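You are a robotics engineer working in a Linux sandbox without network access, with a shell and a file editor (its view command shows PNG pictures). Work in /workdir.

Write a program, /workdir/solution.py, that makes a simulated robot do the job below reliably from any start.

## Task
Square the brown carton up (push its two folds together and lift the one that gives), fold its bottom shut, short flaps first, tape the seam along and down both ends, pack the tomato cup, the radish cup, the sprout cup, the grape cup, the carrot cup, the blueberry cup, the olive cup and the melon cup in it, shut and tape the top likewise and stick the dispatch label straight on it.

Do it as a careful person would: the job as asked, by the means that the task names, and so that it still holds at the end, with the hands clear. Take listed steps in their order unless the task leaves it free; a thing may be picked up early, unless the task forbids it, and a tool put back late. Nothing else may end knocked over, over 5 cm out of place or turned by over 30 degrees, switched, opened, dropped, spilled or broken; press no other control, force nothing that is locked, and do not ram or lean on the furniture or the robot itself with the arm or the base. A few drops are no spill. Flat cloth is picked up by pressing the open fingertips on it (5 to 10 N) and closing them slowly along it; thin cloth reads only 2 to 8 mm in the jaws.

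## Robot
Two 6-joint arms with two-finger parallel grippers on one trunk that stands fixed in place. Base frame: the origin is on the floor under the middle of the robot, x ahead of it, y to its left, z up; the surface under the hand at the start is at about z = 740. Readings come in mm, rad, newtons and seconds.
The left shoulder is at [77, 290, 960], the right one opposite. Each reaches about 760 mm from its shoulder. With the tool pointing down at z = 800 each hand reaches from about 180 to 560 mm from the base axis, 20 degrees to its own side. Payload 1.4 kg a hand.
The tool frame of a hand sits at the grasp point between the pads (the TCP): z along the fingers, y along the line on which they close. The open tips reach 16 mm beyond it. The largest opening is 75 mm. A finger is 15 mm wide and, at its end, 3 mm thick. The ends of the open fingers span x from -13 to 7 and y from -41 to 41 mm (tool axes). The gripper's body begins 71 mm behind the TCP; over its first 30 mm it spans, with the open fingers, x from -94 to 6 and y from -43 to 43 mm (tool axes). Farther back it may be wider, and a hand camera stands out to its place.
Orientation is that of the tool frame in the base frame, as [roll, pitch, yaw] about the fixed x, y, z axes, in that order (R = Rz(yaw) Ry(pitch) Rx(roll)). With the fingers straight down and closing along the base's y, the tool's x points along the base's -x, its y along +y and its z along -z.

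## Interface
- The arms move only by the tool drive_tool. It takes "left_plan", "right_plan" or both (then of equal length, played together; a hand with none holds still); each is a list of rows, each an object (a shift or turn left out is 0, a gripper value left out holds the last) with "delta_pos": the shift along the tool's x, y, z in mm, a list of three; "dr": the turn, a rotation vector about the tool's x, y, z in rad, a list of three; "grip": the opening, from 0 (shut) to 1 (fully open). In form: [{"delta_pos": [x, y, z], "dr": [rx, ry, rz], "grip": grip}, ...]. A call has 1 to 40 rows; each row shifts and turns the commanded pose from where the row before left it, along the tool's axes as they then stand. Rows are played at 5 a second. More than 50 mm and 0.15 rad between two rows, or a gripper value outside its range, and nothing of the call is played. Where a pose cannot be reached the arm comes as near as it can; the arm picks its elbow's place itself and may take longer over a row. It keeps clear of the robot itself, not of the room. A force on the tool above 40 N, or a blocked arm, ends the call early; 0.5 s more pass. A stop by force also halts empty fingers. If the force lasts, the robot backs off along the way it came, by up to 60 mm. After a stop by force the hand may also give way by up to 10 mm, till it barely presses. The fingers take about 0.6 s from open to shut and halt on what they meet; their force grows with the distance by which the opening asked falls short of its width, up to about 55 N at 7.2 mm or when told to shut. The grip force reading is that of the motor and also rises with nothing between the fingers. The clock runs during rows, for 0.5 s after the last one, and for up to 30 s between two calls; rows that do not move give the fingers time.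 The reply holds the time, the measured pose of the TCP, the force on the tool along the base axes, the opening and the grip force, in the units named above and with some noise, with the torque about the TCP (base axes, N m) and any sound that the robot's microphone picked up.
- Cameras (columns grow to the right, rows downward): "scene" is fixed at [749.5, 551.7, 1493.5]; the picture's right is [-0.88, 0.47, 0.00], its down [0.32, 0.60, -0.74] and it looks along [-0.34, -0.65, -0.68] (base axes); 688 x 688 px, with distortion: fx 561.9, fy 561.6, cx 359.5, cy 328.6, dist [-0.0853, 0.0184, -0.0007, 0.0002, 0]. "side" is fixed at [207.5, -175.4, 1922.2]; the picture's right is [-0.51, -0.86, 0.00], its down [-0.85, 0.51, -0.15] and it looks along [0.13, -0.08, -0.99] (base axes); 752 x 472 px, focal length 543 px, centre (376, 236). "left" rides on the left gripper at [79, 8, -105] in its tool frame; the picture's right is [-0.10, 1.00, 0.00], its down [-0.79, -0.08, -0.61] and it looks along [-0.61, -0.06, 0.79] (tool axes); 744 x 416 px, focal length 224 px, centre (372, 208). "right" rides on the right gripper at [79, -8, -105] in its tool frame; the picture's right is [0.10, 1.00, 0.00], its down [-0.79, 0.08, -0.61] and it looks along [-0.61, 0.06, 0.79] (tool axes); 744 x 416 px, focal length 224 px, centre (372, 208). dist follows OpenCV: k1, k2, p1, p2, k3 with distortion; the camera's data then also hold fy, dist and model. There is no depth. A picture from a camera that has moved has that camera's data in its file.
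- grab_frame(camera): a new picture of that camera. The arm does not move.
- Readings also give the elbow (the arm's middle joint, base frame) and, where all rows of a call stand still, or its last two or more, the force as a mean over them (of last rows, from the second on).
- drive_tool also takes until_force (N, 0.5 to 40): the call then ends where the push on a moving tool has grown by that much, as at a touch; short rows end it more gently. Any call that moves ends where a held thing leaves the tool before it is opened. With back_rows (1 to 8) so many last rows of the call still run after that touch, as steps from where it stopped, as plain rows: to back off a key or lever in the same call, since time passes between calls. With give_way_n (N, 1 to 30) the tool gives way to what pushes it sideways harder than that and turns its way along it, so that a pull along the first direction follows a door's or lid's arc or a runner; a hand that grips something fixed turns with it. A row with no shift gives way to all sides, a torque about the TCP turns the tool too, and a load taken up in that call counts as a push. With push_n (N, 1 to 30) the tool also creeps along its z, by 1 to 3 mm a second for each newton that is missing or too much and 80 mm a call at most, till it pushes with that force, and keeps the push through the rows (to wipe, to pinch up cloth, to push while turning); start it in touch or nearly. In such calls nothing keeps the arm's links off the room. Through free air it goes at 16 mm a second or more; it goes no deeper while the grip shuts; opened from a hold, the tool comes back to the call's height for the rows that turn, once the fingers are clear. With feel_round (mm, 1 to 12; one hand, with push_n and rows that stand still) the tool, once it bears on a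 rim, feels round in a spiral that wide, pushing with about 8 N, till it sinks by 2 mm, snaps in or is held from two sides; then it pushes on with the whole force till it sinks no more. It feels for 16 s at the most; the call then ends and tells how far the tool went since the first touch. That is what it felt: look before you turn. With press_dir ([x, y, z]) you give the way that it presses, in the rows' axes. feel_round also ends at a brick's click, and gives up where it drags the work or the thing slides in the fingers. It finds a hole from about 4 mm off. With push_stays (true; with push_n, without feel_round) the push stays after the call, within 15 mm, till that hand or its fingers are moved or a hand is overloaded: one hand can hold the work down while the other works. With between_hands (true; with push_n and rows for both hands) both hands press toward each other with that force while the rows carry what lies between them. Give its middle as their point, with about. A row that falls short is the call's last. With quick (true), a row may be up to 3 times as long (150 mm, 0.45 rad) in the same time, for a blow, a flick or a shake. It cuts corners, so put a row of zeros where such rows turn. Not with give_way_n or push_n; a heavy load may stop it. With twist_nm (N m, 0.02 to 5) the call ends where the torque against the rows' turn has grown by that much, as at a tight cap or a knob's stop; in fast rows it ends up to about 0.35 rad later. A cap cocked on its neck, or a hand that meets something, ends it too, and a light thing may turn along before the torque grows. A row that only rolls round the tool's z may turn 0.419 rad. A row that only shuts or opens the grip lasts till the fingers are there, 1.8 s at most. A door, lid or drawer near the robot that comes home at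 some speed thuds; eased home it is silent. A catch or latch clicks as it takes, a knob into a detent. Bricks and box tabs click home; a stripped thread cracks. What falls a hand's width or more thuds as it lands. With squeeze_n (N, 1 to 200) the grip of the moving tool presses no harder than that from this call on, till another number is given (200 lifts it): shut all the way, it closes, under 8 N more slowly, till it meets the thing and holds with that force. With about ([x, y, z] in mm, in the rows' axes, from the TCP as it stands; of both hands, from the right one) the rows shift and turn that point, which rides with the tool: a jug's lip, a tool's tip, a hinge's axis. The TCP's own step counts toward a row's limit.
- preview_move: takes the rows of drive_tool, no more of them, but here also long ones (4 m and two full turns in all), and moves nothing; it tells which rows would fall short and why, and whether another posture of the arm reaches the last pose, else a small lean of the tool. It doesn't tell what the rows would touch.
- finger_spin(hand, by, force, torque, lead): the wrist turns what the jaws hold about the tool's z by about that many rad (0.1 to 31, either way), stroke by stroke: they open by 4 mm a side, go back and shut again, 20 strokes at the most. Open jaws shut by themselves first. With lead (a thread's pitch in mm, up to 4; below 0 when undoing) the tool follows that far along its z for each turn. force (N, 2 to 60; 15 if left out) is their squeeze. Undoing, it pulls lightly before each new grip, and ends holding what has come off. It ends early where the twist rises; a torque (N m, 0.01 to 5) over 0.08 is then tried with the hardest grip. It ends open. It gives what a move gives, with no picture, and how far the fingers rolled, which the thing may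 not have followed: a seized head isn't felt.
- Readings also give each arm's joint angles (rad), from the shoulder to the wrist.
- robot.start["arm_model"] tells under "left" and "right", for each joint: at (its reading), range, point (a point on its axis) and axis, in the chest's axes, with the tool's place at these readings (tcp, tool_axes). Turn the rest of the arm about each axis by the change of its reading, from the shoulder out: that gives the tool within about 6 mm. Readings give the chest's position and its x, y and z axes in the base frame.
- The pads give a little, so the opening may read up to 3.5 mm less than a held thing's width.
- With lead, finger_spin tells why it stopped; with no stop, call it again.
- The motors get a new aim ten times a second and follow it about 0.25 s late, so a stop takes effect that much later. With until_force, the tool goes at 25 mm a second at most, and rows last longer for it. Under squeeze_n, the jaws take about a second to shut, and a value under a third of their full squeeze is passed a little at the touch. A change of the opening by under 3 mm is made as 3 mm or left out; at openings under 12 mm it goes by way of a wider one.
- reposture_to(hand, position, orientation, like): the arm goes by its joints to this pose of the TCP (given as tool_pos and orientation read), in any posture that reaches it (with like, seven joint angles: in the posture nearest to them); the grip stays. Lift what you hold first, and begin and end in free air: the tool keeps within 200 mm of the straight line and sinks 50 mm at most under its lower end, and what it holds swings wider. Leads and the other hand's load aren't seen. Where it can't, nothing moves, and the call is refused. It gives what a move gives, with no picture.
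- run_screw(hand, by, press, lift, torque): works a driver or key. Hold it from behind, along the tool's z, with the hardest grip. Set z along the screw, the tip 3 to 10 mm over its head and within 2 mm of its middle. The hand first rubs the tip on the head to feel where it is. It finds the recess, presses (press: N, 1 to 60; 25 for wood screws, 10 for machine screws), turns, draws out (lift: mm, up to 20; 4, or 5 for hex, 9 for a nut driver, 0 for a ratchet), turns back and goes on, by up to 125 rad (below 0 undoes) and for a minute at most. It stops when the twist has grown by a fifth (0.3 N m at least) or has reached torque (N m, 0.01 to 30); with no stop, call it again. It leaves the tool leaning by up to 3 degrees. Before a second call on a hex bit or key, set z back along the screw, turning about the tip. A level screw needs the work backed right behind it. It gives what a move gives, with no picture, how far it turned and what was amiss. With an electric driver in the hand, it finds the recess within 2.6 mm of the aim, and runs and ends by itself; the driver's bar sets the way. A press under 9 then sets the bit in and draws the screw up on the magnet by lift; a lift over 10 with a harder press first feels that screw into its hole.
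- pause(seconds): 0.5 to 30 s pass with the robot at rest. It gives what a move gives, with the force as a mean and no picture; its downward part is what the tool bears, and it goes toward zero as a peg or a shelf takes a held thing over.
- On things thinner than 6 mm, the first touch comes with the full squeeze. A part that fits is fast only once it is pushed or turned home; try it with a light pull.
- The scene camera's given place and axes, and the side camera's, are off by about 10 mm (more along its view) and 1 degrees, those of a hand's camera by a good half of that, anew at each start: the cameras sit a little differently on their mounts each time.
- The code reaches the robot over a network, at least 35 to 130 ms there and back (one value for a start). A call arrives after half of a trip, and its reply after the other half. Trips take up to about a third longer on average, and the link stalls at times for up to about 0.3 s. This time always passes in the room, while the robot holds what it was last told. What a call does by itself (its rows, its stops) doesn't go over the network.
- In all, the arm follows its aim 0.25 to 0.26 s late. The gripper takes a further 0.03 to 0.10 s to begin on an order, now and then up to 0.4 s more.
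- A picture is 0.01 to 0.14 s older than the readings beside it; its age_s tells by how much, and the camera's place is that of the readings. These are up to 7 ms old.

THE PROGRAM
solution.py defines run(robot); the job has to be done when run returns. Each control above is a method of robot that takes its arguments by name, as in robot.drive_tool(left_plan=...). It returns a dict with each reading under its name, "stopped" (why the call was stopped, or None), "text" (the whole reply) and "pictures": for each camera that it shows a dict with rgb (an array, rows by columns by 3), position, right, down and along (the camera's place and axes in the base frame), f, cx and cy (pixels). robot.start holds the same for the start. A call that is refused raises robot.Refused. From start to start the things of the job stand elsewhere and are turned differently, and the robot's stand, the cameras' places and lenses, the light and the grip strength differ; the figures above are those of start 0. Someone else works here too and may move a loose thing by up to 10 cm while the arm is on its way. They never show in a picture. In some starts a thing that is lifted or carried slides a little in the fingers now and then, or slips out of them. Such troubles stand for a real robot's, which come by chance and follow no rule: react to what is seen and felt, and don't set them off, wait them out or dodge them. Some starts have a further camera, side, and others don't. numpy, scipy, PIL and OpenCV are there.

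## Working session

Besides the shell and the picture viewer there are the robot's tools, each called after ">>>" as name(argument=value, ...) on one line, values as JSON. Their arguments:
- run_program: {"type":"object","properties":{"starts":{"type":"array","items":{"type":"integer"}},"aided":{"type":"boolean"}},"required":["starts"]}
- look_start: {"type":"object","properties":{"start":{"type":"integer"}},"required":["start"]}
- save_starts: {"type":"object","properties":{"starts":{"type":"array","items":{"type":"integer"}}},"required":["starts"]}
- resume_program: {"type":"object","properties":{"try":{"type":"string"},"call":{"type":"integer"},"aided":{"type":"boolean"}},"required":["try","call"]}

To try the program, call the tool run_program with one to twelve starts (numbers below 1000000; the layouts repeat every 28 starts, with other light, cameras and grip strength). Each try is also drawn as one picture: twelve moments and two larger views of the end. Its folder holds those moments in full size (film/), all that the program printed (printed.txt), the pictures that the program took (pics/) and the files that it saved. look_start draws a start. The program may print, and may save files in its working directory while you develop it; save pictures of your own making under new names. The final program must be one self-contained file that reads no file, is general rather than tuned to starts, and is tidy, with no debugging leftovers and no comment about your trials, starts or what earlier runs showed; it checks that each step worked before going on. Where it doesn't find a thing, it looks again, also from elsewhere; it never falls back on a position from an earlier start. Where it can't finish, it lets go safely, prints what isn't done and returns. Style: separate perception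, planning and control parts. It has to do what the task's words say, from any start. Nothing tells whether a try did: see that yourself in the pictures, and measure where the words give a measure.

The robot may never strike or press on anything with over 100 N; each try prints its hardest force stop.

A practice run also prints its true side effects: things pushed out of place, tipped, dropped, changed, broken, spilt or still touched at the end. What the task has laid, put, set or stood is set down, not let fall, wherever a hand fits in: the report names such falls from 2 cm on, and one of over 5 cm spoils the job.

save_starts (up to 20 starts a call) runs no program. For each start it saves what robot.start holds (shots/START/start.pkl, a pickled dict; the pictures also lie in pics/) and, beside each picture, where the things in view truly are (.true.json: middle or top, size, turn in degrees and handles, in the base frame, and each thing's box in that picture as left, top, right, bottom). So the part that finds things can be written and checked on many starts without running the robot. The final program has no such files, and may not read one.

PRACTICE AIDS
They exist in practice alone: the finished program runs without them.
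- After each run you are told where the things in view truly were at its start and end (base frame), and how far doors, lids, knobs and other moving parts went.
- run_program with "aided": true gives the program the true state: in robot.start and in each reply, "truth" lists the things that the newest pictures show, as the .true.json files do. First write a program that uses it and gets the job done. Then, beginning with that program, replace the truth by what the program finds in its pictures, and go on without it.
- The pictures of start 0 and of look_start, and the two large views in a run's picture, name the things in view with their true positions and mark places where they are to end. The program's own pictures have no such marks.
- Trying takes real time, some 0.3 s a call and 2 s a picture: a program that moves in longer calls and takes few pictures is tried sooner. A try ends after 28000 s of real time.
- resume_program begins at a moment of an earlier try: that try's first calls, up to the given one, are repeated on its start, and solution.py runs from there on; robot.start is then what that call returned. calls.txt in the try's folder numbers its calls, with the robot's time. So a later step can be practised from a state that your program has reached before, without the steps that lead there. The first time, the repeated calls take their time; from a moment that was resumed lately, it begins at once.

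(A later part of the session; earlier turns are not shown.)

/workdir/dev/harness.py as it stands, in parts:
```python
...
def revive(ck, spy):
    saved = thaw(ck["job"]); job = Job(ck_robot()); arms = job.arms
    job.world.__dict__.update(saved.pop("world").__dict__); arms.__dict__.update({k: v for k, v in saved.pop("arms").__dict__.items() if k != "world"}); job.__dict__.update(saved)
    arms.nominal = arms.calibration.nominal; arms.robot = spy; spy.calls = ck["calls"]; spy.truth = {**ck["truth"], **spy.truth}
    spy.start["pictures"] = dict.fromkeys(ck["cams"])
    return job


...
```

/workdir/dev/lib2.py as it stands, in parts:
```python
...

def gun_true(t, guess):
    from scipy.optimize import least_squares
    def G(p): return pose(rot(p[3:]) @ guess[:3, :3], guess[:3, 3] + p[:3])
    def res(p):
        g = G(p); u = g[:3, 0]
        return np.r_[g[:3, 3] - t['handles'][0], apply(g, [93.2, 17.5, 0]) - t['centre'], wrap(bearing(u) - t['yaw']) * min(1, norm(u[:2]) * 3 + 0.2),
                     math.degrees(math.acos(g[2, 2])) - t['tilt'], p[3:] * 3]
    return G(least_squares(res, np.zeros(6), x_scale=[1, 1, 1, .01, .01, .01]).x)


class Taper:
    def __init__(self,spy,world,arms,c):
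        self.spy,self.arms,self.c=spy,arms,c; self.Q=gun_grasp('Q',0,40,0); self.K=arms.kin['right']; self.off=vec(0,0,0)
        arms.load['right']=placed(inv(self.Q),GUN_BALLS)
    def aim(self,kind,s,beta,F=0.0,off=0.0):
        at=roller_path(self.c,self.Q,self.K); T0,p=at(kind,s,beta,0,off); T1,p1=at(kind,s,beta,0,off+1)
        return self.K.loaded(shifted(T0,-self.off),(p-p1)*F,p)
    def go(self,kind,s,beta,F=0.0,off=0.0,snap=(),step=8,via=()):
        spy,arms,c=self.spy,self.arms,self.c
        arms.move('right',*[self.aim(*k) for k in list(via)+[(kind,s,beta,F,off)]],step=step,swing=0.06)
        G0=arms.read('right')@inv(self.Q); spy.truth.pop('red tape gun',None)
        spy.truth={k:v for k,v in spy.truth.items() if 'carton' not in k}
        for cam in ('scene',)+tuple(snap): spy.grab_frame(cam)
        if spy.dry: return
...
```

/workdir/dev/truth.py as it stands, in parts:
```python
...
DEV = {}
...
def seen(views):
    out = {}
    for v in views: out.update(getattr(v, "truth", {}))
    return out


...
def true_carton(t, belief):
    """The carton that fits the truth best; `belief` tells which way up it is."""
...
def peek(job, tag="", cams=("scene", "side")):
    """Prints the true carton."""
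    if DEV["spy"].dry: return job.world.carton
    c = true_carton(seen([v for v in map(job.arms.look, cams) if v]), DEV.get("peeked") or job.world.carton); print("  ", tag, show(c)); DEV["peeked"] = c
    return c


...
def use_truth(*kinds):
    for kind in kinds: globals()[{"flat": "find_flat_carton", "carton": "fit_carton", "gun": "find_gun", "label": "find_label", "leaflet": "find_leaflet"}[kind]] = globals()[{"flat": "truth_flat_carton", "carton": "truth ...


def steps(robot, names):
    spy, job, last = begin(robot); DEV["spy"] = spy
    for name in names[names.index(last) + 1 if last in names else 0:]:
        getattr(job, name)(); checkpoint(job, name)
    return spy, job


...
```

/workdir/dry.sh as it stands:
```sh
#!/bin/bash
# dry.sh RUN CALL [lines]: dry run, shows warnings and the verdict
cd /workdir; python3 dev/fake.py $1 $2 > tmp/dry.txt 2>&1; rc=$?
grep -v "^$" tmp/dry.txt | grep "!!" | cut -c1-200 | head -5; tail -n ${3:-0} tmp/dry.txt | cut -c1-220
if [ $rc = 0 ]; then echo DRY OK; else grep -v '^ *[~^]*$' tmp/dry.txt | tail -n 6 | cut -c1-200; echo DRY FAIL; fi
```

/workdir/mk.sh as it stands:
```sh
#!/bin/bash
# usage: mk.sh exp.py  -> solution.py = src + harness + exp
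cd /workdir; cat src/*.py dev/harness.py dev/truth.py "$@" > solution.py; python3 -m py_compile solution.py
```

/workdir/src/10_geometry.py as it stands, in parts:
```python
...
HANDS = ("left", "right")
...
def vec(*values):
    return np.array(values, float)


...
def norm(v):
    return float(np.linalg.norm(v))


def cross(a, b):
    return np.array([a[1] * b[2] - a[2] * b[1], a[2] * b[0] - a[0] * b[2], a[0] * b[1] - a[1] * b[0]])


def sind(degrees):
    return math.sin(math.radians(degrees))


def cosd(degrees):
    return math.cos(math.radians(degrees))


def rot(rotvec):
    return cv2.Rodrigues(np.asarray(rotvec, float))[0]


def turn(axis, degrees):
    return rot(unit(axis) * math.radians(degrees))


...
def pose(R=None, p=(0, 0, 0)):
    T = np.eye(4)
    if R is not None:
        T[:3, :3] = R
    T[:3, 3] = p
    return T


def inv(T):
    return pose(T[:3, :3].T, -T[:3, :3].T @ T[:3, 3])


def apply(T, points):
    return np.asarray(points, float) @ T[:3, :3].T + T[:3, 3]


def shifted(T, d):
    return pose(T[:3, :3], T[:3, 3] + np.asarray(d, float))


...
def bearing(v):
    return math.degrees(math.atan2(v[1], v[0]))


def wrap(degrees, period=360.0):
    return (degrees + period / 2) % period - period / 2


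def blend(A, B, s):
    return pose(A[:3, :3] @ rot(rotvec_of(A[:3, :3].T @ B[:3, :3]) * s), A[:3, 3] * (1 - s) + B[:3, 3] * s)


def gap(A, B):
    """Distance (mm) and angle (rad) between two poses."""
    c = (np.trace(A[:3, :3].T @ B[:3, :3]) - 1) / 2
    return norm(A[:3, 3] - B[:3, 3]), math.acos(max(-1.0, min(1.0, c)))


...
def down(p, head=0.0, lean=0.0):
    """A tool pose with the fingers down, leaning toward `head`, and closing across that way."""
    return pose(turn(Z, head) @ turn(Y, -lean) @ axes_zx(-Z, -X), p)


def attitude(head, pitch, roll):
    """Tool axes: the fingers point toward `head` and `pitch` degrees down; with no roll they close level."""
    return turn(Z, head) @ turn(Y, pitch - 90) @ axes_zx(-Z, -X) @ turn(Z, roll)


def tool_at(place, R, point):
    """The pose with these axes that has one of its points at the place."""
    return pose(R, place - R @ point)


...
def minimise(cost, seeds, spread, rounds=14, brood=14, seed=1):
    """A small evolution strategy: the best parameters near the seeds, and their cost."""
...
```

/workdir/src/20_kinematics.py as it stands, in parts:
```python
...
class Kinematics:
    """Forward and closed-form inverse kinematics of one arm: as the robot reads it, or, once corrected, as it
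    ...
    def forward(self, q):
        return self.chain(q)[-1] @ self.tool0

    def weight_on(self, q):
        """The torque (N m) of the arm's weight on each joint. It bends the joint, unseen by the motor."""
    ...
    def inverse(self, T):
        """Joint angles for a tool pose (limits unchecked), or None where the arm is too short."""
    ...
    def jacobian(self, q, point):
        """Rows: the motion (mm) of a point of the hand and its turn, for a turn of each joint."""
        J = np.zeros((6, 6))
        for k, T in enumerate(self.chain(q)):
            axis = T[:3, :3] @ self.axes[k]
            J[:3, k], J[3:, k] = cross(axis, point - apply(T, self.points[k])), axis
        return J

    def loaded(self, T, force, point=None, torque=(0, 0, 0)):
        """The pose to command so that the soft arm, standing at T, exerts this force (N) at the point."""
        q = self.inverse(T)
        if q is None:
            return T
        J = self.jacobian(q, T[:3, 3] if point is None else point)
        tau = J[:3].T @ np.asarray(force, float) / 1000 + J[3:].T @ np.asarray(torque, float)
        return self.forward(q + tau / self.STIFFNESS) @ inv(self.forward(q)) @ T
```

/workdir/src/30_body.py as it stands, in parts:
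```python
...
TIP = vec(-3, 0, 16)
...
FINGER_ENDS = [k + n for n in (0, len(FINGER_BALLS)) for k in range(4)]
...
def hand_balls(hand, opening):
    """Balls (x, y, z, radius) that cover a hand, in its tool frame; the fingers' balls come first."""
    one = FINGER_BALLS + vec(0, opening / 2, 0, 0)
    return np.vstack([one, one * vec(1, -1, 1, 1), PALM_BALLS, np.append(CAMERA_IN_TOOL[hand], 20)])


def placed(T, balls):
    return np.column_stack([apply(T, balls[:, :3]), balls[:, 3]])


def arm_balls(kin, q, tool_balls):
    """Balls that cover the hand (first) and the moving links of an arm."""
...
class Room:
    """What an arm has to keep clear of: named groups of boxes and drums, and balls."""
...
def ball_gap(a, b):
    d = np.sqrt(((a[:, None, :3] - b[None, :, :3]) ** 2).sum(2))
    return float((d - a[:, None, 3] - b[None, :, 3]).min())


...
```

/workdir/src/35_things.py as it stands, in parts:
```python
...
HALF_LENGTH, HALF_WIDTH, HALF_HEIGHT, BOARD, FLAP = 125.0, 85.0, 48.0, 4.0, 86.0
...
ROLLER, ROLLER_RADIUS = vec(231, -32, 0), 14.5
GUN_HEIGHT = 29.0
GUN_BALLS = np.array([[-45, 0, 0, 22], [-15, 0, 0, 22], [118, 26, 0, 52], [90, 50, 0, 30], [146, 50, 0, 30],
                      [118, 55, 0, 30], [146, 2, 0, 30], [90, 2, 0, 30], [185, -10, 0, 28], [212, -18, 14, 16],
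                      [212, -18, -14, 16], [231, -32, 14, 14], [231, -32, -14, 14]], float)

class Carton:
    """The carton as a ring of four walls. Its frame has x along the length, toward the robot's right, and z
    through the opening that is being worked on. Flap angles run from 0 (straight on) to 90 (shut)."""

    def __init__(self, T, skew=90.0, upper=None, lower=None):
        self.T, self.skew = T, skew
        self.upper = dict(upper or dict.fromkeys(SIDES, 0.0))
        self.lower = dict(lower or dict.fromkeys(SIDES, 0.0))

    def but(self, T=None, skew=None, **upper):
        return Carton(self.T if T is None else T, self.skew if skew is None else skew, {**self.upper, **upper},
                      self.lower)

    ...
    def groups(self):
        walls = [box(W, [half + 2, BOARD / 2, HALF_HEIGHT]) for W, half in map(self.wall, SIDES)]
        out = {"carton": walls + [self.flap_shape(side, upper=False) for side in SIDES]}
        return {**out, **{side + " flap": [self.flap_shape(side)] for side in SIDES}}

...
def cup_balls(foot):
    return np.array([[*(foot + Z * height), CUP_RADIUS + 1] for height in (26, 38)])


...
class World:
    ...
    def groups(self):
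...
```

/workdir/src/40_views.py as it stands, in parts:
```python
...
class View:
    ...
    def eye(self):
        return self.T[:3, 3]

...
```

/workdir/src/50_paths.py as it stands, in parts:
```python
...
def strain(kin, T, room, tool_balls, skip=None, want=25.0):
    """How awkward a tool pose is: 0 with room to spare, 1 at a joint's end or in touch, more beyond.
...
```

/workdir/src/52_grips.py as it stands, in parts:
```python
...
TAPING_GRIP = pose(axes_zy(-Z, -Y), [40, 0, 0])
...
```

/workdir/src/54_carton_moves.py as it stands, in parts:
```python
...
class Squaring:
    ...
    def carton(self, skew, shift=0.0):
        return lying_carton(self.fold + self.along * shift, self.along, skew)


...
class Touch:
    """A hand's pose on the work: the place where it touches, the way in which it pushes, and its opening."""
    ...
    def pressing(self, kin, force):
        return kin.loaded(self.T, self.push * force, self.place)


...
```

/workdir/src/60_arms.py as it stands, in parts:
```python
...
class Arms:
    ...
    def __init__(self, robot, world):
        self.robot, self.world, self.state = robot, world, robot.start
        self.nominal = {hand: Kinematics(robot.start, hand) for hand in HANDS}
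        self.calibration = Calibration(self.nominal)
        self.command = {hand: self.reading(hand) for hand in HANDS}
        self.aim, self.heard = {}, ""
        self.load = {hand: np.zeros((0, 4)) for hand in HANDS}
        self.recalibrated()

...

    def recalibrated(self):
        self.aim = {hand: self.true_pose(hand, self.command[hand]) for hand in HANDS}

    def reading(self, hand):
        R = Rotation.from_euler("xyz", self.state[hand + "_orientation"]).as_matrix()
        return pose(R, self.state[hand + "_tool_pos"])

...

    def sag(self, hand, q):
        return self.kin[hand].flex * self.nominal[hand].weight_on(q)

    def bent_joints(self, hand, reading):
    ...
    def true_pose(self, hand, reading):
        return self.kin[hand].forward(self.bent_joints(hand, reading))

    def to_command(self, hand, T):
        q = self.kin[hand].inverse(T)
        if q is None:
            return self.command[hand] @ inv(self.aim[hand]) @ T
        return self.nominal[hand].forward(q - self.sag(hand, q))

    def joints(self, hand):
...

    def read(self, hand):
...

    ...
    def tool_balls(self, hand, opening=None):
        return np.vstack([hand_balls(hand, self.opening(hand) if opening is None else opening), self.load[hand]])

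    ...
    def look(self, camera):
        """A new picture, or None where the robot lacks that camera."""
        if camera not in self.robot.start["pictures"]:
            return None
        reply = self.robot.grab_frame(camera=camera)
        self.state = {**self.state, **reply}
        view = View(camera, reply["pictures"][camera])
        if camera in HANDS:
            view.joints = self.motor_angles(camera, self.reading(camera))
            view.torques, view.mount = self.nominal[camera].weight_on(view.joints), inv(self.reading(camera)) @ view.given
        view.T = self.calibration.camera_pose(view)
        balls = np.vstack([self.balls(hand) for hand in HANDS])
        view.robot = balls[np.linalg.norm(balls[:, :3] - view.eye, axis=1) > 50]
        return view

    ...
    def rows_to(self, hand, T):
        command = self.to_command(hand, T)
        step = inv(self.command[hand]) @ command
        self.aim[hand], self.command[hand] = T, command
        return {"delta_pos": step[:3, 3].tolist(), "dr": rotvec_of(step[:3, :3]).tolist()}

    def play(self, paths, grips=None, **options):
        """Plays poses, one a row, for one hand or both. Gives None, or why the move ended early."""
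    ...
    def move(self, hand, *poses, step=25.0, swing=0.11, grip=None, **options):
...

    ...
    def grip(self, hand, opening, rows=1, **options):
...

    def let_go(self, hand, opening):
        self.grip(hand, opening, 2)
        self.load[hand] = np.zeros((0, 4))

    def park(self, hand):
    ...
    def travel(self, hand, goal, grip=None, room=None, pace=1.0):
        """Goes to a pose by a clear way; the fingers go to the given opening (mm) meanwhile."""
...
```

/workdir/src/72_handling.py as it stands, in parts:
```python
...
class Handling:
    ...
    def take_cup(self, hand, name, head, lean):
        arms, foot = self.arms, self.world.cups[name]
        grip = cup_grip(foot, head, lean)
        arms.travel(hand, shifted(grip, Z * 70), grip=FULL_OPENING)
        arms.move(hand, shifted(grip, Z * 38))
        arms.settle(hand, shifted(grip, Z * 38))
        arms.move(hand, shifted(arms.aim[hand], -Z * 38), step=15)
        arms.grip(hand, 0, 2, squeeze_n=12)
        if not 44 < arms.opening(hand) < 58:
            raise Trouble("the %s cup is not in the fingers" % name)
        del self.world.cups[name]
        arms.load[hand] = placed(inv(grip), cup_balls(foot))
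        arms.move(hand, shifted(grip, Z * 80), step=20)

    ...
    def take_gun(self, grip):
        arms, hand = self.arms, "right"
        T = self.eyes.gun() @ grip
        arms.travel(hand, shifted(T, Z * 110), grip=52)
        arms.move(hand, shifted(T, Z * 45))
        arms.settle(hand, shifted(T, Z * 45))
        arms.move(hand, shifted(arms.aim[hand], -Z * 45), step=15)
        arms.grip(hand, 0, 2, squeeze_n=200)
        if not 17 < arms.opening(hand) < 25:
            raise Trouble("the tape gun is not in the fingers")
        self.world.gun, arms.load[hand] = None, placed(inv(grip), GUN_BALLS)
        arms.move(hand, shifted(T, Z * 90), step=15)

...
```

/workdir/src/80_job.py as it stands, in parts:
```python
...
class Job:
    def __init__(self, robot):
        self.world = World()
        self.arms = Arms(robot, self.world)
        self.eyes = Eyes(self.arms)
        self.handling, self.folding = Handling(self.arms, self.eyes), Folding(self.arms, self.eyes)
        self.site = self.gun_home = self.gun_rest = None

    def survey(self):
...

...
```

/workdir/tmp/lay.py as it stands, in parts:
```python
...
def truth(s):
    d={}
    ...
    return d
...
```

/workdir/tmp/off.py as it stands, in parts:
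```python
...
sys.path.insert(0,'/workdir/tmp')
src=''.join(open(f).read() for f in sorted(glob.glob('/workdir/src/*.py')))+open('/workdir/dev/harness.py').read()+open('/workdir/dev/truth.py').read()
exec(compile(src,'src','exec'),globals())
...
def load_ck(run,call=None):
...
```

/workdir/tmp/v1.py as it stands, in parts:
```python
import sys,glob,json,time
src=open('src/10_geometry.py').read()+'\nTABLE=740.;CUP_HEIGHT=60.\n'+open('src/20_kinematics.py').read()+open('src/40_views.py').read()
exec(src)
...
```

```bash
cd /workdir
cat > src/56_tape_moves.py <<'E'


# ======================================================== planning: the tape's way

def tape_touch(carton, grip, face, s, slope, off=0.0):
    """The gun's roller on the carton: `s` mm down the right or left wall, at x = s on the top, or `s` degrees round
    an edge. The gun's handle leads, and rises from the level by `slope` degrees."""
    top, end = HALF_HEIGHT + BOARD / 2, HALF_LENGTH + BOARD
    spot, normal = {"right": (vec(end, 0, top - s), X), "right edge": (vec(end, 0, top), X * cosd(s) + Z * sind(s)),
                    "top": (vec(s, 0, top), Z), "left edge": (vec(-end, 0, top), Z * cosd(s) - X * sind(s)),
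                    "left": (vec(-end, 0, top - s), -X)}[face]
    u, v = X * cosd(slope) - Z * sind(slope), X * sind(slope) + Z * cosd(slope)
    G = carton.T @ tool_at(spot + normal * (ROLLER_RADIUS + off), np.column_stack([u, v, cross(u, v)]), ROLLER)
    return Touch(G @ grip, apply(G, ROLLER), -carton.T[:3, :3] @ normal, None)


def plan_brace(kin, carton, room, others):
    """Where the left hand's shut fingers press on the top, well clear of the other arm's balls."""
    balls = hand_balls("left", 0)

    def brace(p):
        return tool_at(apply(carton.T, [p[3], p[4], HALF_HEIGHT + BOARD]), attitude(*p[:3]), TIP)

    def cost(p):
        value, arm = strain(kin, brace(p), room, balls, FINGER_ENDS, 12)
        crowded = 0 if arm is None else 1 - ball_gap(arm, others) / 60
        return max(value, crowded) + max(0, abs(p[3]) - 105, abs(p[4]) - 70, 42 - abs(p[4])) / 10 + max(0, 65 - p[1]) / 40

    seeds = [(head, pitch, roll, x, y) for head in (-90, -45, 0) for pitch in (60, 85) for roll in (-60, 0, 60)
             for x in (-90, 0) for y in (60, -60)]
    p, value = minimise(cost, seeds, (15, 8, 20, 20, 10), rounds=20)
    return brace(p), value
E
cat > src/76_taping.py <<'E'


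# ======================================================= control: taping

class Taping:
    """Lays one strip up the right wall, along the seam and down the left wall, while the left hand holds the carton."""

    def __init__(self, arms, eyes):
        self.arms, self.eyes, self.world = arms, eyes, arms.world
        self.grip = TAPING_GRIP

    def aim(self, face, s, slope, force=0.0, off=0.0):
        return tape_touch(self.world.carton, self.grip, face, s, slope, off).pressing(self.arms.kin["right"], force)

    def roll(self, *stations, step=5.0):
        self.arms.move("right", *[self.aim(*station) for station in stations], step=step, swing=0.06)

    def start_strip(self):
        self.arms.travel("right", self.aim("right", 62, 115, 0, 30), pace=0.6)
        self.roll(("right", 70, 115, 0, 12), ("right", 70, 115, 0, 4), step=8)
        self.roll(("right", 70, 115, 6), step=8)
        self.roll(("right", 35, 115, 6))
        self.roll(("right", 3, 115, 6))
        self.roll(("right", -2, 115), step=6)
        self.roll(("right edge", 30, 115, 0, 6), ("top", 135, 115, 0, 8))
        self.roll(("top", 115, 115, 0, 6), ("top", 115, 115, 1))
        self.roll(("top", 113, 115, 8))
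        self.roll(("top", 90, 105, 8))
        self.roll(("top", 60, 85, 9))

    def run_along(self):
        arms = self.arms
        lifted = shifted(arms.read("left"), Z * 15)
        arms.move("left", lifted, shifted(lifted, Z * 35 - self.world.carton.T[:3, 0] * 150), step=12)
        arms.travel("left", down(vec(300, 520, 1000), 30), grip=0)
        for station in ((0, 65), (-50, 50), (-90, 35), (-115, 25)):
            self.roll(("top", *station, 9), step=6)

    def brace(self):
        arms, kin = self.arms, self.arms.kin["right"]
        poses = [arms.read("right")] + [self.aim("left", *key) for key in ((0, 25), (68, 25), (68, 45), (68, 62))]
        others = np.vstack([arm_balls(kin, kin.inverse(T), arms.tool_balls("right")) for T in poses])
        T, value = plan_brace(arms.kin["left"], self.world.carton, Room(self.world.groups()), others)
        print("brace", value, apply(inv(self.world.carton.T), apply(T, TIP)), T[:3, 2])
        arms.travel("left", shifted(T, Z * 25), grip=0)
        arms.move("left", T, arms.kin["left"].loaded(T, -Z * 25, apply(T, TIP)), step=6)

    def end_strip(self):
        self.roll(("top", -118, 25, 9), step=6)
        self.roll(("top", -122, 25, 0, 2), step=6)
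        self.roll(("left edge", 45, 25, 0, 5), ("left", 5, 25, 0, 5))
        self.roll(("left", 10, 25, 1), ("left", 10, 25, 6))
        self.roll(("left", 40, 25, 6))
        self.roll(("left", 68, 25, 6))

    def cut(self):
        for slope in (35, 45, 52, 58, 64, 70):
            self.roll(("left", 68, slope, 3))
            if "snap" in self.arms.heard:
                break
        self.roll(("left", 68, slope, 0, 15), ("left", 55, slope - 15, 0, 45), step=8)
E
python3 - <<'E'
def sub(f,a,b):
    s=open(f).read(); assert a in s,(f,a); open(f,'w').write(s.replace(a,b,1))
f='src/80_job.py'
sub(f,"        self.site = self.gun_home","        self.taping = Taping(self.arms, self.eyes)\n        self.site = self.gun_home")
open(f,'a').write('''
    def tape1(self):
        self.eyes.carton("right")
        self.handling.take_gun(TAPING_GRIP)
        self.taping.start_strip()
        self.taping.run_along()

    def tape2(self):
        self.taping.brace()
        self.taping.end_strip()

    def tape3(self):
        self.taping.cut()
''')
open('dev/truth.py','a').write('''

def gun_true(t, guess):
    def G(p): return pose(rot(p[3:]) @ guess[:3, :3], guess[:3, 3] + p[:3])
    def res(p):
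        g = G(p); u = g[:3, 0]
        return np.r_[g[:3, 3] - t['handles'][0], apply(g, [93.2, 17.5, 0]) - t['centre'], wrap(bearing(u) - t['yaw']) * min(1, norm(u[:2]) * 3 + 0.2),
                     math.degrees(math.acos(g[2, 2])) - t['tilt'], p[3:] * 3]
    return G(least_squares(res, np.zeros(6), x_scale=[1, 1, 1, .01, .01, .01]).x)


def watch_tape(cams=("scene",)):
    _roll = Taping.roll
    def roll(self, *st, **k):
        _roll(self, *st, **k); heard = self.arms.heard
        if DEV["spy"].dry: return
        t = seen([v for v in map(self.arms.look, cams) if v]); G0 = self.arms.read("right") @ inv(self.grip); c = self.world.carton
        s = "   %-28s read %s" % (st[-1], apply(inv(c.T), apply(G0, ROLLER)).round())
        if "red tape gun" in t:
            G = gun_true(t["red tape gun"], G0); s += " true %s b%.0f" % (apply(inv(c.T), apply(G, ROLLER)).round(), math.degrees(math.atan2(-G[2, 0], G[2, 1])))
        k = true_carton(t, c); print(s, "c", (inv(c.T) @ k.T)[:2, 3].round(), round(bearing(k.T[:3, 0])), round(k.upper["near"]), round(k.upper["far"]), heard[7:12])
    Taping.roll = roll
''')
E
cat > dev/x3.py <<'E'

def run(robot):
    use_truth("flat", "carton", "gun", "label", "leaflet"); watch_tape()
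    spy, job = steps(robot, ["survey", "make_room", "square_up", "stand_up", "fold_bottom", "tape1", "tape2", "tape3"])
    peek(job)
E
./mk.sh dev/x3.py && ./dry.sh 75 189 6
```

```text
== tape1 done: call 217, t 452
brace 0.7426366537324682 [-56.8 -67.6  52. ] [ 0.4 -0.2 -0.9]
== tape2 done: call 225, t 470
== tape3 done: call 232, t 483
DRY OK
```

>>> resume_program(try="075_start11", call=189, aided=true)

```text
start 11: the program ran to its end; ended at 489 s after 73 calls; force stops 0; side effects: cup gun is still touched; picture: runs/076_start11/film.png
truly, at the start (base frame, mm): brown carton middle [435.0, 65.0, 742.0], turned -90.0 degrees; tomato cup middle [408.0, 251.0, 770.0], turned 72.0 degrees; brown carton inside top [393.0, 65.0, 828.0], turned -90.0 degrees; radish cup middle [323.0, -532.0, 770.0], turned 174.0 degrees; sprout cup middle [404.0, 373.0, 770.0], turned 97.0 degrees; grape cup middle [504.0, 273.0, 770.0], turned 157.0 degrees; carrot cup middle [660.0, 352.0, 770.0], turned 110.0 degrees; blueberry cup middle [569.0, 384.0, 770.0], turned 164.0 degrees; olive cup middle [620.0, 210.0, 770.0], turned -94.0 degrees; melon cup middle [778.0, 278.0, 770.0], turned -145.0 degrees; dispatch label middle [510.0, -475.0, 815.0], turned -90.0 degrees; brown carton back bottom flap middle [344.0, -105.0, 752.0], turned to 0.0 degrees (shut 90.0, open 0.0); brown carton front bottom flap middle [344.0, 65.0, 742.0], turned to 0.0 degrees (shut 90.0, open 0.0); brown carton left bottom flap middle [348.0, 105.0, 749.0], turned to 0.0 degrees (shut 90.0, open 0.0); brown carton back wall middle [435.0, -105.0, 752.0], turned to 178.0 degrees (shut 90.0, open 0.0); brown carton left wall middle [435.0, 105.0, 749.0], turned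 to 2.0 degrees (shut 90.0, open 0.0)
truly, at the end (base frame, mm): brown carton middle [298.0, 188.0, 874.0], turned -83.0 degrees; tomato cup middle [386.0, 351.0, 770.0], turned 68.0 degrees; brown carton inside top [384.0, 199.0, 916.0], turned -83.0 degrees; radish cup middle [323.0, -532.0, 770.0], turned 174.0 degrees; sprout cup middle [405.0, 402.0, 770.0], turned 81.0 degrees; grape cup middle [497.0, 301.0, 770.0], turned 159.0 degrees; carrot cup middle [660.0, 352.0, 770.0], turned 110.0 degrees; blueberry cup middle [569.0, 384.0, 770.0], turned 164.0 degrees; olive cup middle [620.0, 210.0, 770.0], turned -94.0 degrees; melon cup middle [778.0, 278.0, 770.0], turned -145.0 degrees; dispatch label middle [510.0, -475.0, 815.0], turned -90.0 degrees; brown carton front bottom flap middle [340.0, 194.0, 928.0], turned to 81.8 degrees (shut 90.0, open 0.0); brown carton back bottom flap middle [439.0, 200.0, 952.0], turned to 46.7 degrees (shut 90.0, open 0.0); red tape gun middle [379.0, 153.0, 988.0], turned -89.0 degrees; brown carton left bottom flap middle [372.0, 279.0, 914.0], turned to 96.1 degrees (shut 90.0, open 0.0); brown carton right bottom flap middle [396.0, 113.0, 917.0], turned to 92.1 degrees (shut 90.0, open 0.0)
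truly, parts that move: brown carton back bottom flap turns from 90 (shut) to 0 (open) degrees: 0 at the start, -8.7 to 90.2 on the way, 46.7 at the end; brown carton front bottom flap turns from 90 (shut) to 0 (open) degrees: 0 at the start, -5.1 to 90.6 on the way, 81.8 at the end; brown carton left bottom flap turns from 90 (shut) to 0 (open) degrees: 0 at the start, 0 to 159.7 on the way, 96.1 at the end; brown carton back wall turns from 90 (shut) to 0 (open) degrees: 178 at the start, 45 to 178 on the way, 87.9 at the end; brown carton left wall turns from 90 (shut) to 0 (open) degrees: 2 at the start, 2 to 116.3 on the way, 91.6 at the end; brown carton left top flap turns from 90 (shut) to 0 (open) degrees: 0 at the start, 0 to 1.8 on the way, 1.2 at the end; brown carton front top flap turns from 90 (shut) to 0 (open) degrees: 0 at the start, 0 to 0.2 on the way, 0.2 at the end; brown carton back top flap turns from 90 (shut) to 0 (open) degrees: 0 at the start, 0 to 0 on the way, 0 at the end
8, 25, 6)          read [-106.  -14.   35.] true [-106.  -12.   38.] b12 c [-272.    6.] -83 82 47 
== tape2 done: call 246, t 481
247 482.3 roll:1648        R[378 208 980] e[-1 13 -9] a18 F[-1  0  8] o21.8 right hand out of reach, approached as far as the arm can: row 1 (row 1: the arm would meet the other arm; short by 3.0 mm and 0.0
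   ('left', 68, 35, 3)          read [-106.  -14.   35.] true [-106.  -12.   38.] b12 c [-272.    6.] -83 82 47 
249 483.3 roll:1648        R[378 208 980] e[ -3  40 -30] a28 F[ 1 -1  9] o21.8 right hand out of reach, approached as far as the arm can: row 1 (row 1: the arm would meet the other arm; short by 5.0 mm and 0.0
   ('left', 68, 45, 3)          read [-106.  -14.   35.] true [-106.  -12.   38.] b12 c [-272.    6.] -83 82 47 
251 484.4 roll:1648        R[378 208 980] e[ -5  60 -42] a34 F[0 0 9] o21.8 right hand out of reach, approached as far as the arm can: row 1 (row 1: the arm would meet the other arm; short by 5.0 mm and 0.0
   ('left', 68, 52, 3)          read [-106.  -14.   35.] true [-106.  -12.   37.] b12 c [-272.    6.] -83 82 47 
253 485.4 roll:1648        R[378 208 980] e[ -7  79 -50] a40 F[0 0 9] o21.8 right hand out of reach, approached as far as the arm can: row 1 (row 1: the arm would meet the other arm; short by 5.0 mm and 0.0
   ('left', 68, 58, 3)          read [-106.  -14.   35.] true [-106.  -12.   37.] b12 c [-272.    6.] -83 82 47 
255 486.4 roll:1648        R[378 208 980] e[ -8  98 -56] a46 F[0 0 9] o21.8 right hand out of reach, approached as far as the arm can: row 1 (row 1: the arm would meet the other arm; short by 4.0 mm and 0.0
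   ('left', 68, 64, 3)          read [-106.  -14.   35.] true [-106.  -12.   37.] b12 c [-272.    6.] -83 82 47 
257 487.4 roll:1648        R[378 208 980] e[-10 118 -60] a52 F[0 0 9] o21.8 right hand out of reach, approached as far as the arm can: row 1 (row 1: the arm would meet the other arm; short by 5.0 mm and 0.0
   ('left', 68, 70, 3)          read [-105.  -14.   35.] true [-106.  -12.   37.] b12 c [-272.    6.] -83 82 47 
259 488.5 roll:1648        R[378 208 980] e[ -1  13 -64] a43 F[ 1 -1  8] o21.8 right hand out of reach, approached as far as the arm can: row 1 (row 1: the arm would meet the other arm; short by 7.0 mm and 0.0
   ('left', 55, 55, 0, 45)      read [-106.  -14.   35.] true [-106.  -12.   37.] b12 c [-272.    6.] -83 82 47 
== tape3 done: call 260, t 488
    at [384. 196. 874.] yaw -83 pitch 0 roll 0 skew 88 up [96, 92, 82, 47] low [1, 0, 0, 0]
```

```bash
cd /workdir && grep -v "^[0-9]* [0-9.]* roll" runs/076_start11/printed.txt | head -n 32 | cut -c1-130; grep -v look runs/076_start11/trace.txt | sed -n 8,22p | cut -c1-110
```

```text
   carton at [401. -76. 874.] yaw -85 pitch -0 roll 0 skew 92 up [97, 93, 90, 89] low [1, 0, 0, 0]
   ('right', 70, 115, 0, 4)     read [144. -15. -35.] true [147. -16. -36.] b116 c [0. 1.] -85 90 89 
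   ('right', 70, 115, 6)        read [138. -17. -35.] true [143. -14. -35.] b116 c [0. 1.] -85 90 89 
   ('right', 35, 115, 6)        read [138. -16.  -2.] true [144. -15.  -4.] b115 c [0. 1.] -85 90 89 
   ('right', 3, 115, 6)         read [138. -17.  30.] true [143. -14.  30.] b116 c [0. 1.] -85 90 89 
   ('right', -2, 115)           read [142. -13.  37.] true [145. -11.  36.] b115 c [0. 1.] -85 90 89 
   ('top', 135, 115, 0, 8)      read [136. -11.  57.] true [140. -10.  56.] b115 c [0. 1.] -85 90 89 
   ('top', 115, 115, 1)         read [135.   3.  54.] true [139.   6.  56.] b112 c [0. 1.] -85 90 89 rip
   ('top', 113, 115, 8)         read [140. -35.   9.] true [145. -34.   9.] b109 c [0. 1.] -85 90 89 rip
   ('top', 90, 105, 8)          read [139. -51.  -1.] true [146. -50.  -1.] b94 c [0. 1.] -85 90 89 
   ('top', 60, 85, 9)           read [138. -62.  10.] true [144. -63.  12.] b67 c [0. 1.] -85 90 89 
223 438.6 run_along:1666   L[414 139 991] e[ 1 -1  6] a2 F[ 3 -3  0] o33.8 heard: snap, rip
   ('top', 0, 65, 9)            read [ 10. -19.  38.] true [ 10. -16.  38.] b62 c [-130.    1.] -86 53 51 
   ('top', -50, 50, 9)          read [-60.  -7.  41.] true [-59.  -5.  41.] b53 c [-198.    6.] -84 53 51 
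   ('top', -90, 35, 9)          read [-104.   -3.   41.] true [-102.   -2.   41.] b40 c [-241.    5.] -82 56 50 
   ('top', -115, 25, 9)         read [-123.   -4.   42.] true [-122.   -2.   42.] b30 c [-260.    4.] -82 61 47 
== tape1 done: call 232, t 460
brace 0.7054080388995907 [-71.8 -63.8  52. ] [ 0.4 -0.1 -0.9]
   ('top', -118, 25, 9)         read [-126.   -4.   42.] true [-124.   -2.   42.] b30 c [-262.    4.] -82 61 47 
   ('top', -122, 25, 0, 2)      read [-127.   -2.   57.] true [-127.   -1.   55.] b28 c [-265.    4.] -82 53 47 
   ('left', 5, 25, 0, 5)        read [-139.   -3.   52.] true [-137.   -1.   52.] b23 c [-272.    6.] -83 60 47 
   ('left', 10, 25, 6)          read [-122.  -12.   49.] true [-122.  -12.   48.] b20 c [-272.    6.] -83 66 47 
   ('left', 40, 25, 6)          read [-113.  -14.   36.] true [-113.  -12.   38.] b16 c [-272.    5.] -83 78 47 
   ('left', 68, 25, 6)          read [-106.  -14.   35.] true [-106.  -12.   38.] b12 c [-272.    6.] -83 82 47 
== tape2 done: call 246, t 481
   ('left', 68, 35, 3)          read [-106.  -14.   35.] true [-106.  -12.   38.] b12 c [-272.    6.] -83 82 47 
   ('left', 68, 45, 3)          read [-106.  -14.   35.] true [-106.  -12.   38.] b12 c [-272.    6.] -83 82 47 
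   ('left', 68, 52, 3)          read [-106.  -14.   35.] true [-106.  -12.   37.] b12 c [-272.    6.] -83 82 47 
   ('left', 68, 58, 3)          read [-106.  -14.   35.] true [-106.  -12.   37.] b12 c [-272.    6.] -83 82 47 
   ('left', 68, 64, 3)          read [-106.  -14.   35.] true [-106.  -12.   37.] b12 c [-272.    6.] -83 82 47 
   ('left', 68, 70, 3)          read [-105.  -14.   35.] true [-106.  -12.   37.] b12 c [-272.    6.] -83 82 47 
   ('left', 55, 55, 0, 45)      read [-106.  -14.   35.] true [-106.  -12.   37.] b12 c [-272.    6.] -83 82 47 
201 404.8 take_gun:1501    R[ 316 -445  855] e[-5 -2 -4] a1 F[ 0  0 -5] o21.8 
202 410.1 start_strip:1651 R[ 421 -359 1007] e[ -4  -1 -15] a3 F[ 4 -4 -5] o21.8 
203 411.6 roll:1648        R[ 418 -332  996] e[ -5   0 -18] a4 F[ 0 -1 -2] o21.8 
205 413.2 roll:1648        R[ 416 -326  997] e[ -1 -17 -10] a7 F[ 0 -6 -1] o21.8 
207 415.6 roll:1648        R[ 418 -326 1030] e[  0 -17 -12] a7 F[ 2 -3 -8] o21.8 
209 417.8 roll:1648        R[ 418 -325 1061] e[  1 -17 -13] a7 F[ 2 -5 -9] o21.8 
211 419.4 roll:1648        R[ 419 -328 1069] e[ -4   0 -16] a3 F[-2  1 -5] o21.8 
213 421.4 roll:1648        R[ 420 -321 1090] e[ -2  -2 -16] a3 F[ 2 -2 -7] o21.8 
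215 423.8 roll:1648        R[ 421 -311 1094] e[  1 -11   0] a4 F[ 1 -5  3] o21.8 heard: rip
217 426.0 roll:1648        R[ 412 -309 1051] e[ -2 -10 -11] a4 F[ 0 -5 -1] o21.8 heard: rip
219 429.0 roll:1648        R[ 405 -265 1056] e[ -3 -16 -14] a7 F[ 0 -6 -7] o21.8 
221 433.8 roll:1648        R[ 394 -178 1069] e[ -8 -22 -23] a12 F[ -2 -10  -7] o21.8 
223 438.6 run_along:1666   L[414 139 991] e[ 1 -1  6] a2 F[ 3 -3  0] o33.8 heard: snap, rip
224 444.1 run_along:1667   L[299 521 999] e[-1  1 -1] a1 F[-4 -4 -2] o0.0 
225 449.3 roll:1648        R[ 393  -26 1095] e[-3 -2 -9] a2 F[-2 -4 -4] o21.8 
```

```bash
cd /workdir && python3 - <<'E'
def sub(f,a,b):
    s=open(f).read(); assert a in s,(f,a); open(f,'w').write(s.replace(a,b,1))
f='src/20_kinematics.py'
sub(f,'''    def loaded(self''','''    def torques(self, q, force, point):
        """The joint torques (N m) that make a force (N) at a point of the hand."""
        return self.jacobian(q, point)[:3].T @ np.asarray(force, float) / 1000

    def loaded(self''')
s=open(f).read(); i=s.index('    def loaded(self')
s=s[:i]+'''    def loaded(self, T, force, point):
        """The pose to command so that the soft arm, standing at T, exerts this force (N) at the point."""
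        q = self.inverse(T)
        if q is None:
            return T
        return self.forward(q + self.torques(q, force, point) / self.STIFFNESS) @ inv(self.forward(q)) @ T
'''
open(f,'w').write(s)
f='src/60_arms.py'
sub(f,'''        self.load = {hand: np.zeros((0, 4)) for hand in HANDS}
''','''        self.load = dict.fromkeys(HANDS, NO_LOAD)
''')
sub(f,'''    def sag(self, hand, q):
        return self.kin[hand].flex * self.nominal[hand].weight_on(q)
''','''    def load_on(self, hand, q):
        """The torques that the held thing's weight puts on the joints."""
        kin, load = self.nominal[hand], self.load[hand]
        return kin.torques(q, -Z * load.weight, apply(kin.forward(q), load.centre)) if load.weight else np.zeros(6)

    def sag(self, hand, q):
        return self.kin[hand].flex * (self.nominal[hand].weight_on(q) + self.load_on(hand, q))
''')
sub(f,'''self.nominal[hand].forward(q - self.sag(hand, q))''','''self.nominal[hand].forward(q - self.sag(hand, q) - self.load_on(hand, q) / Kinematics.STIFFNESS)''')
sub(f,'''    def recalibrated(self):
        self.aim = {hand: self.true_pose(hand, self.command[hand]) for hand in HANDS}
''','''    def recalibrated(self):
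        self.aim = {hand: self.true_pose(hand, self.command[hand]) for hand in HANDS}
''')
sub(f,'''opening), self.load[hand]])''','''opening), self.load[hand].balls])''')
sub(f,'''        self.grip(hand, opening, 2)
        self.load[hand] = np.zeros((0, 4))
''','''        self.load[hand] = NO_LOAD
        self.move(hand, self.aim[hand])
        self.grip(hand, opening, 2)
''')
sub(f,'''            view.torques, view.mount = self.nominal[camera].weight_on(view.joints), inv(self.reading(camera)) @ view.given
''','''            view.torques = self.nominal[camera].weight_on(view.joints) + self.load_on(camera, view.joints)
            view.mount = inv(self.reading(camera)) @ view.given
''')
sub(f,'''        step = inv(self.command[hand]) @ command
        self.aim[hand], self.command[hand] = T, command
''','''        step = inv(self.command[hand]) @ command
        far, angle = gap(np.eye(4), step)
        step = blend(np.eye(4), step, min(1.0, 49 / max(far, 1), 0.148 / max(angle, 0.01)))
        self.aim[hand], self.command[hand] = T, self.command[hand] @ step
''')
sub('src/35_things.py','''class Carton:''','''class Load:
    """What a hand holds, in the tool's frame: balls that cover it, its weight and where that acts."""

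    def __init__(self, balls, weight=0.0, centre=(0, 0, 0)):
        self.balls, self.weight, self.centre = balls, weight, np.asarray(centre, float)


NO_LOAD = Load(np.zeros((0, 4)))


def gun_load(grip):
    return Load(placed(inv(grip), GUN_BALLS), GUN_WEIGHT, apply(inv(grip), GUN_CENTRE))


class Carton:''')
sub('src/35_things.py','GUN_HEIGHT = 29.0','GUN_HEIGHT, GUN_WEIGHT, GUN_CENTRE = 29.0, 4.0, vec(95, 15, 0)')
f='src/72_handling.py'
sub(f,'arms.load[hand] = placed(inv(grip), cup_balls(foot))','arms.load[hand] = Load(placed(inv(grip), cup_balls(foot)), 0.5)')
sub(f,'None, placed(inv(grip), GUN_BALLS)','None, gun_load(grip)')
sub('dev/harness.py','''    arms.nominal = arms''','''    arms.load = {h: l if isinstance(l, Load) else NO_LOAD for h, l in arms.load.items()}
    arms.nominal = arms''')
E
cat > tmp/p2.py <<'E'
exec(open('/workdir/tmp/off.py').read())
job,ck=load_ck(75,189); arms=job.arms; c=job.world.carton.but(pose(turn(Z,-85),[401,-76,874])); k=arms.kin['right']
D=[(tape_touch(c,TAPING_GRIP,'right',70,115,4),[144,-15,-35],[-5,0,-18]),(tape_touch(c,TAPING_GRIP,'top',135,115,8),[136,-11,57],[-2,-2,-16])]
for u in (60,95,130):
  for t,r,e in D+[(Touch(shifted(job.gun_rest@TAPING_GRIP,Z*90),apply(job.gun_rest,ROLLER),0,0),[0,0,0],[-5,-2,-4])]:
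    T=k.loaded(t.T,-Z*4,apply(t.T@inv(TAPING_GRIP),[u,15,0])); print(u,'tcp',T[:3,3]-t.T[:3,3],e,'a%.1f'%math.degrees(gap(T,t.T)[1]),'roller',apply(inv(c.T)@T@inv(TAPING_GRIP),ROLLER),r)
E
python3 tmp/p2.py
```

```text
60 tcp [ -3.8   1.3 -17.9] [-5, 0, -18] a4.2 roller [141.5 -14.4 -34.4] [144, -15, -35]
60 tcp [ -3.    0.8 -19.1] [-2, -2, -16] a4.3 roller [130.1 -14.2  56.5] [136, -11, 57]
60 tcp [-3.6 -1.3 -2.4] [-5, -2, -4] a1.2 roller [300.5  70.3 -21.5] [0, 0, 0]
95 tcp [ -3.7   1.1 -17.5] [-5, 0, -18] a4.0 roller [142.7 -14.  -34.7] [144, -15, -35]
95 tcp [ -2.9   0.6 -18.8] [-2, -2, -16] a4.1 roller [131.2 -13.9  56.2] [136, -11, 57]
95 tcp [-5.3 -2.  -2.9] [-5, -2, -4] a1.8 roller [301.1  68.4 -24. ] [0, 0, 0]
130 tcp [ -3.5   0.8 -17.2] [-5, 0, -18] a3.8 roller [143.8 -13.7 -35. ] [144, -15, -35]
130 tcp [ -2.8   0.3 -18.5] [-2, -2, -16] a4.0 roller [132.4 -13.6  55.8] [136, -11, 57]
130 tcp [-7.1 -2.6 -3.4] [-5, -2, -4] a2.4 roller [301.6  66.5 -26.5] [0, 0, 0]
```

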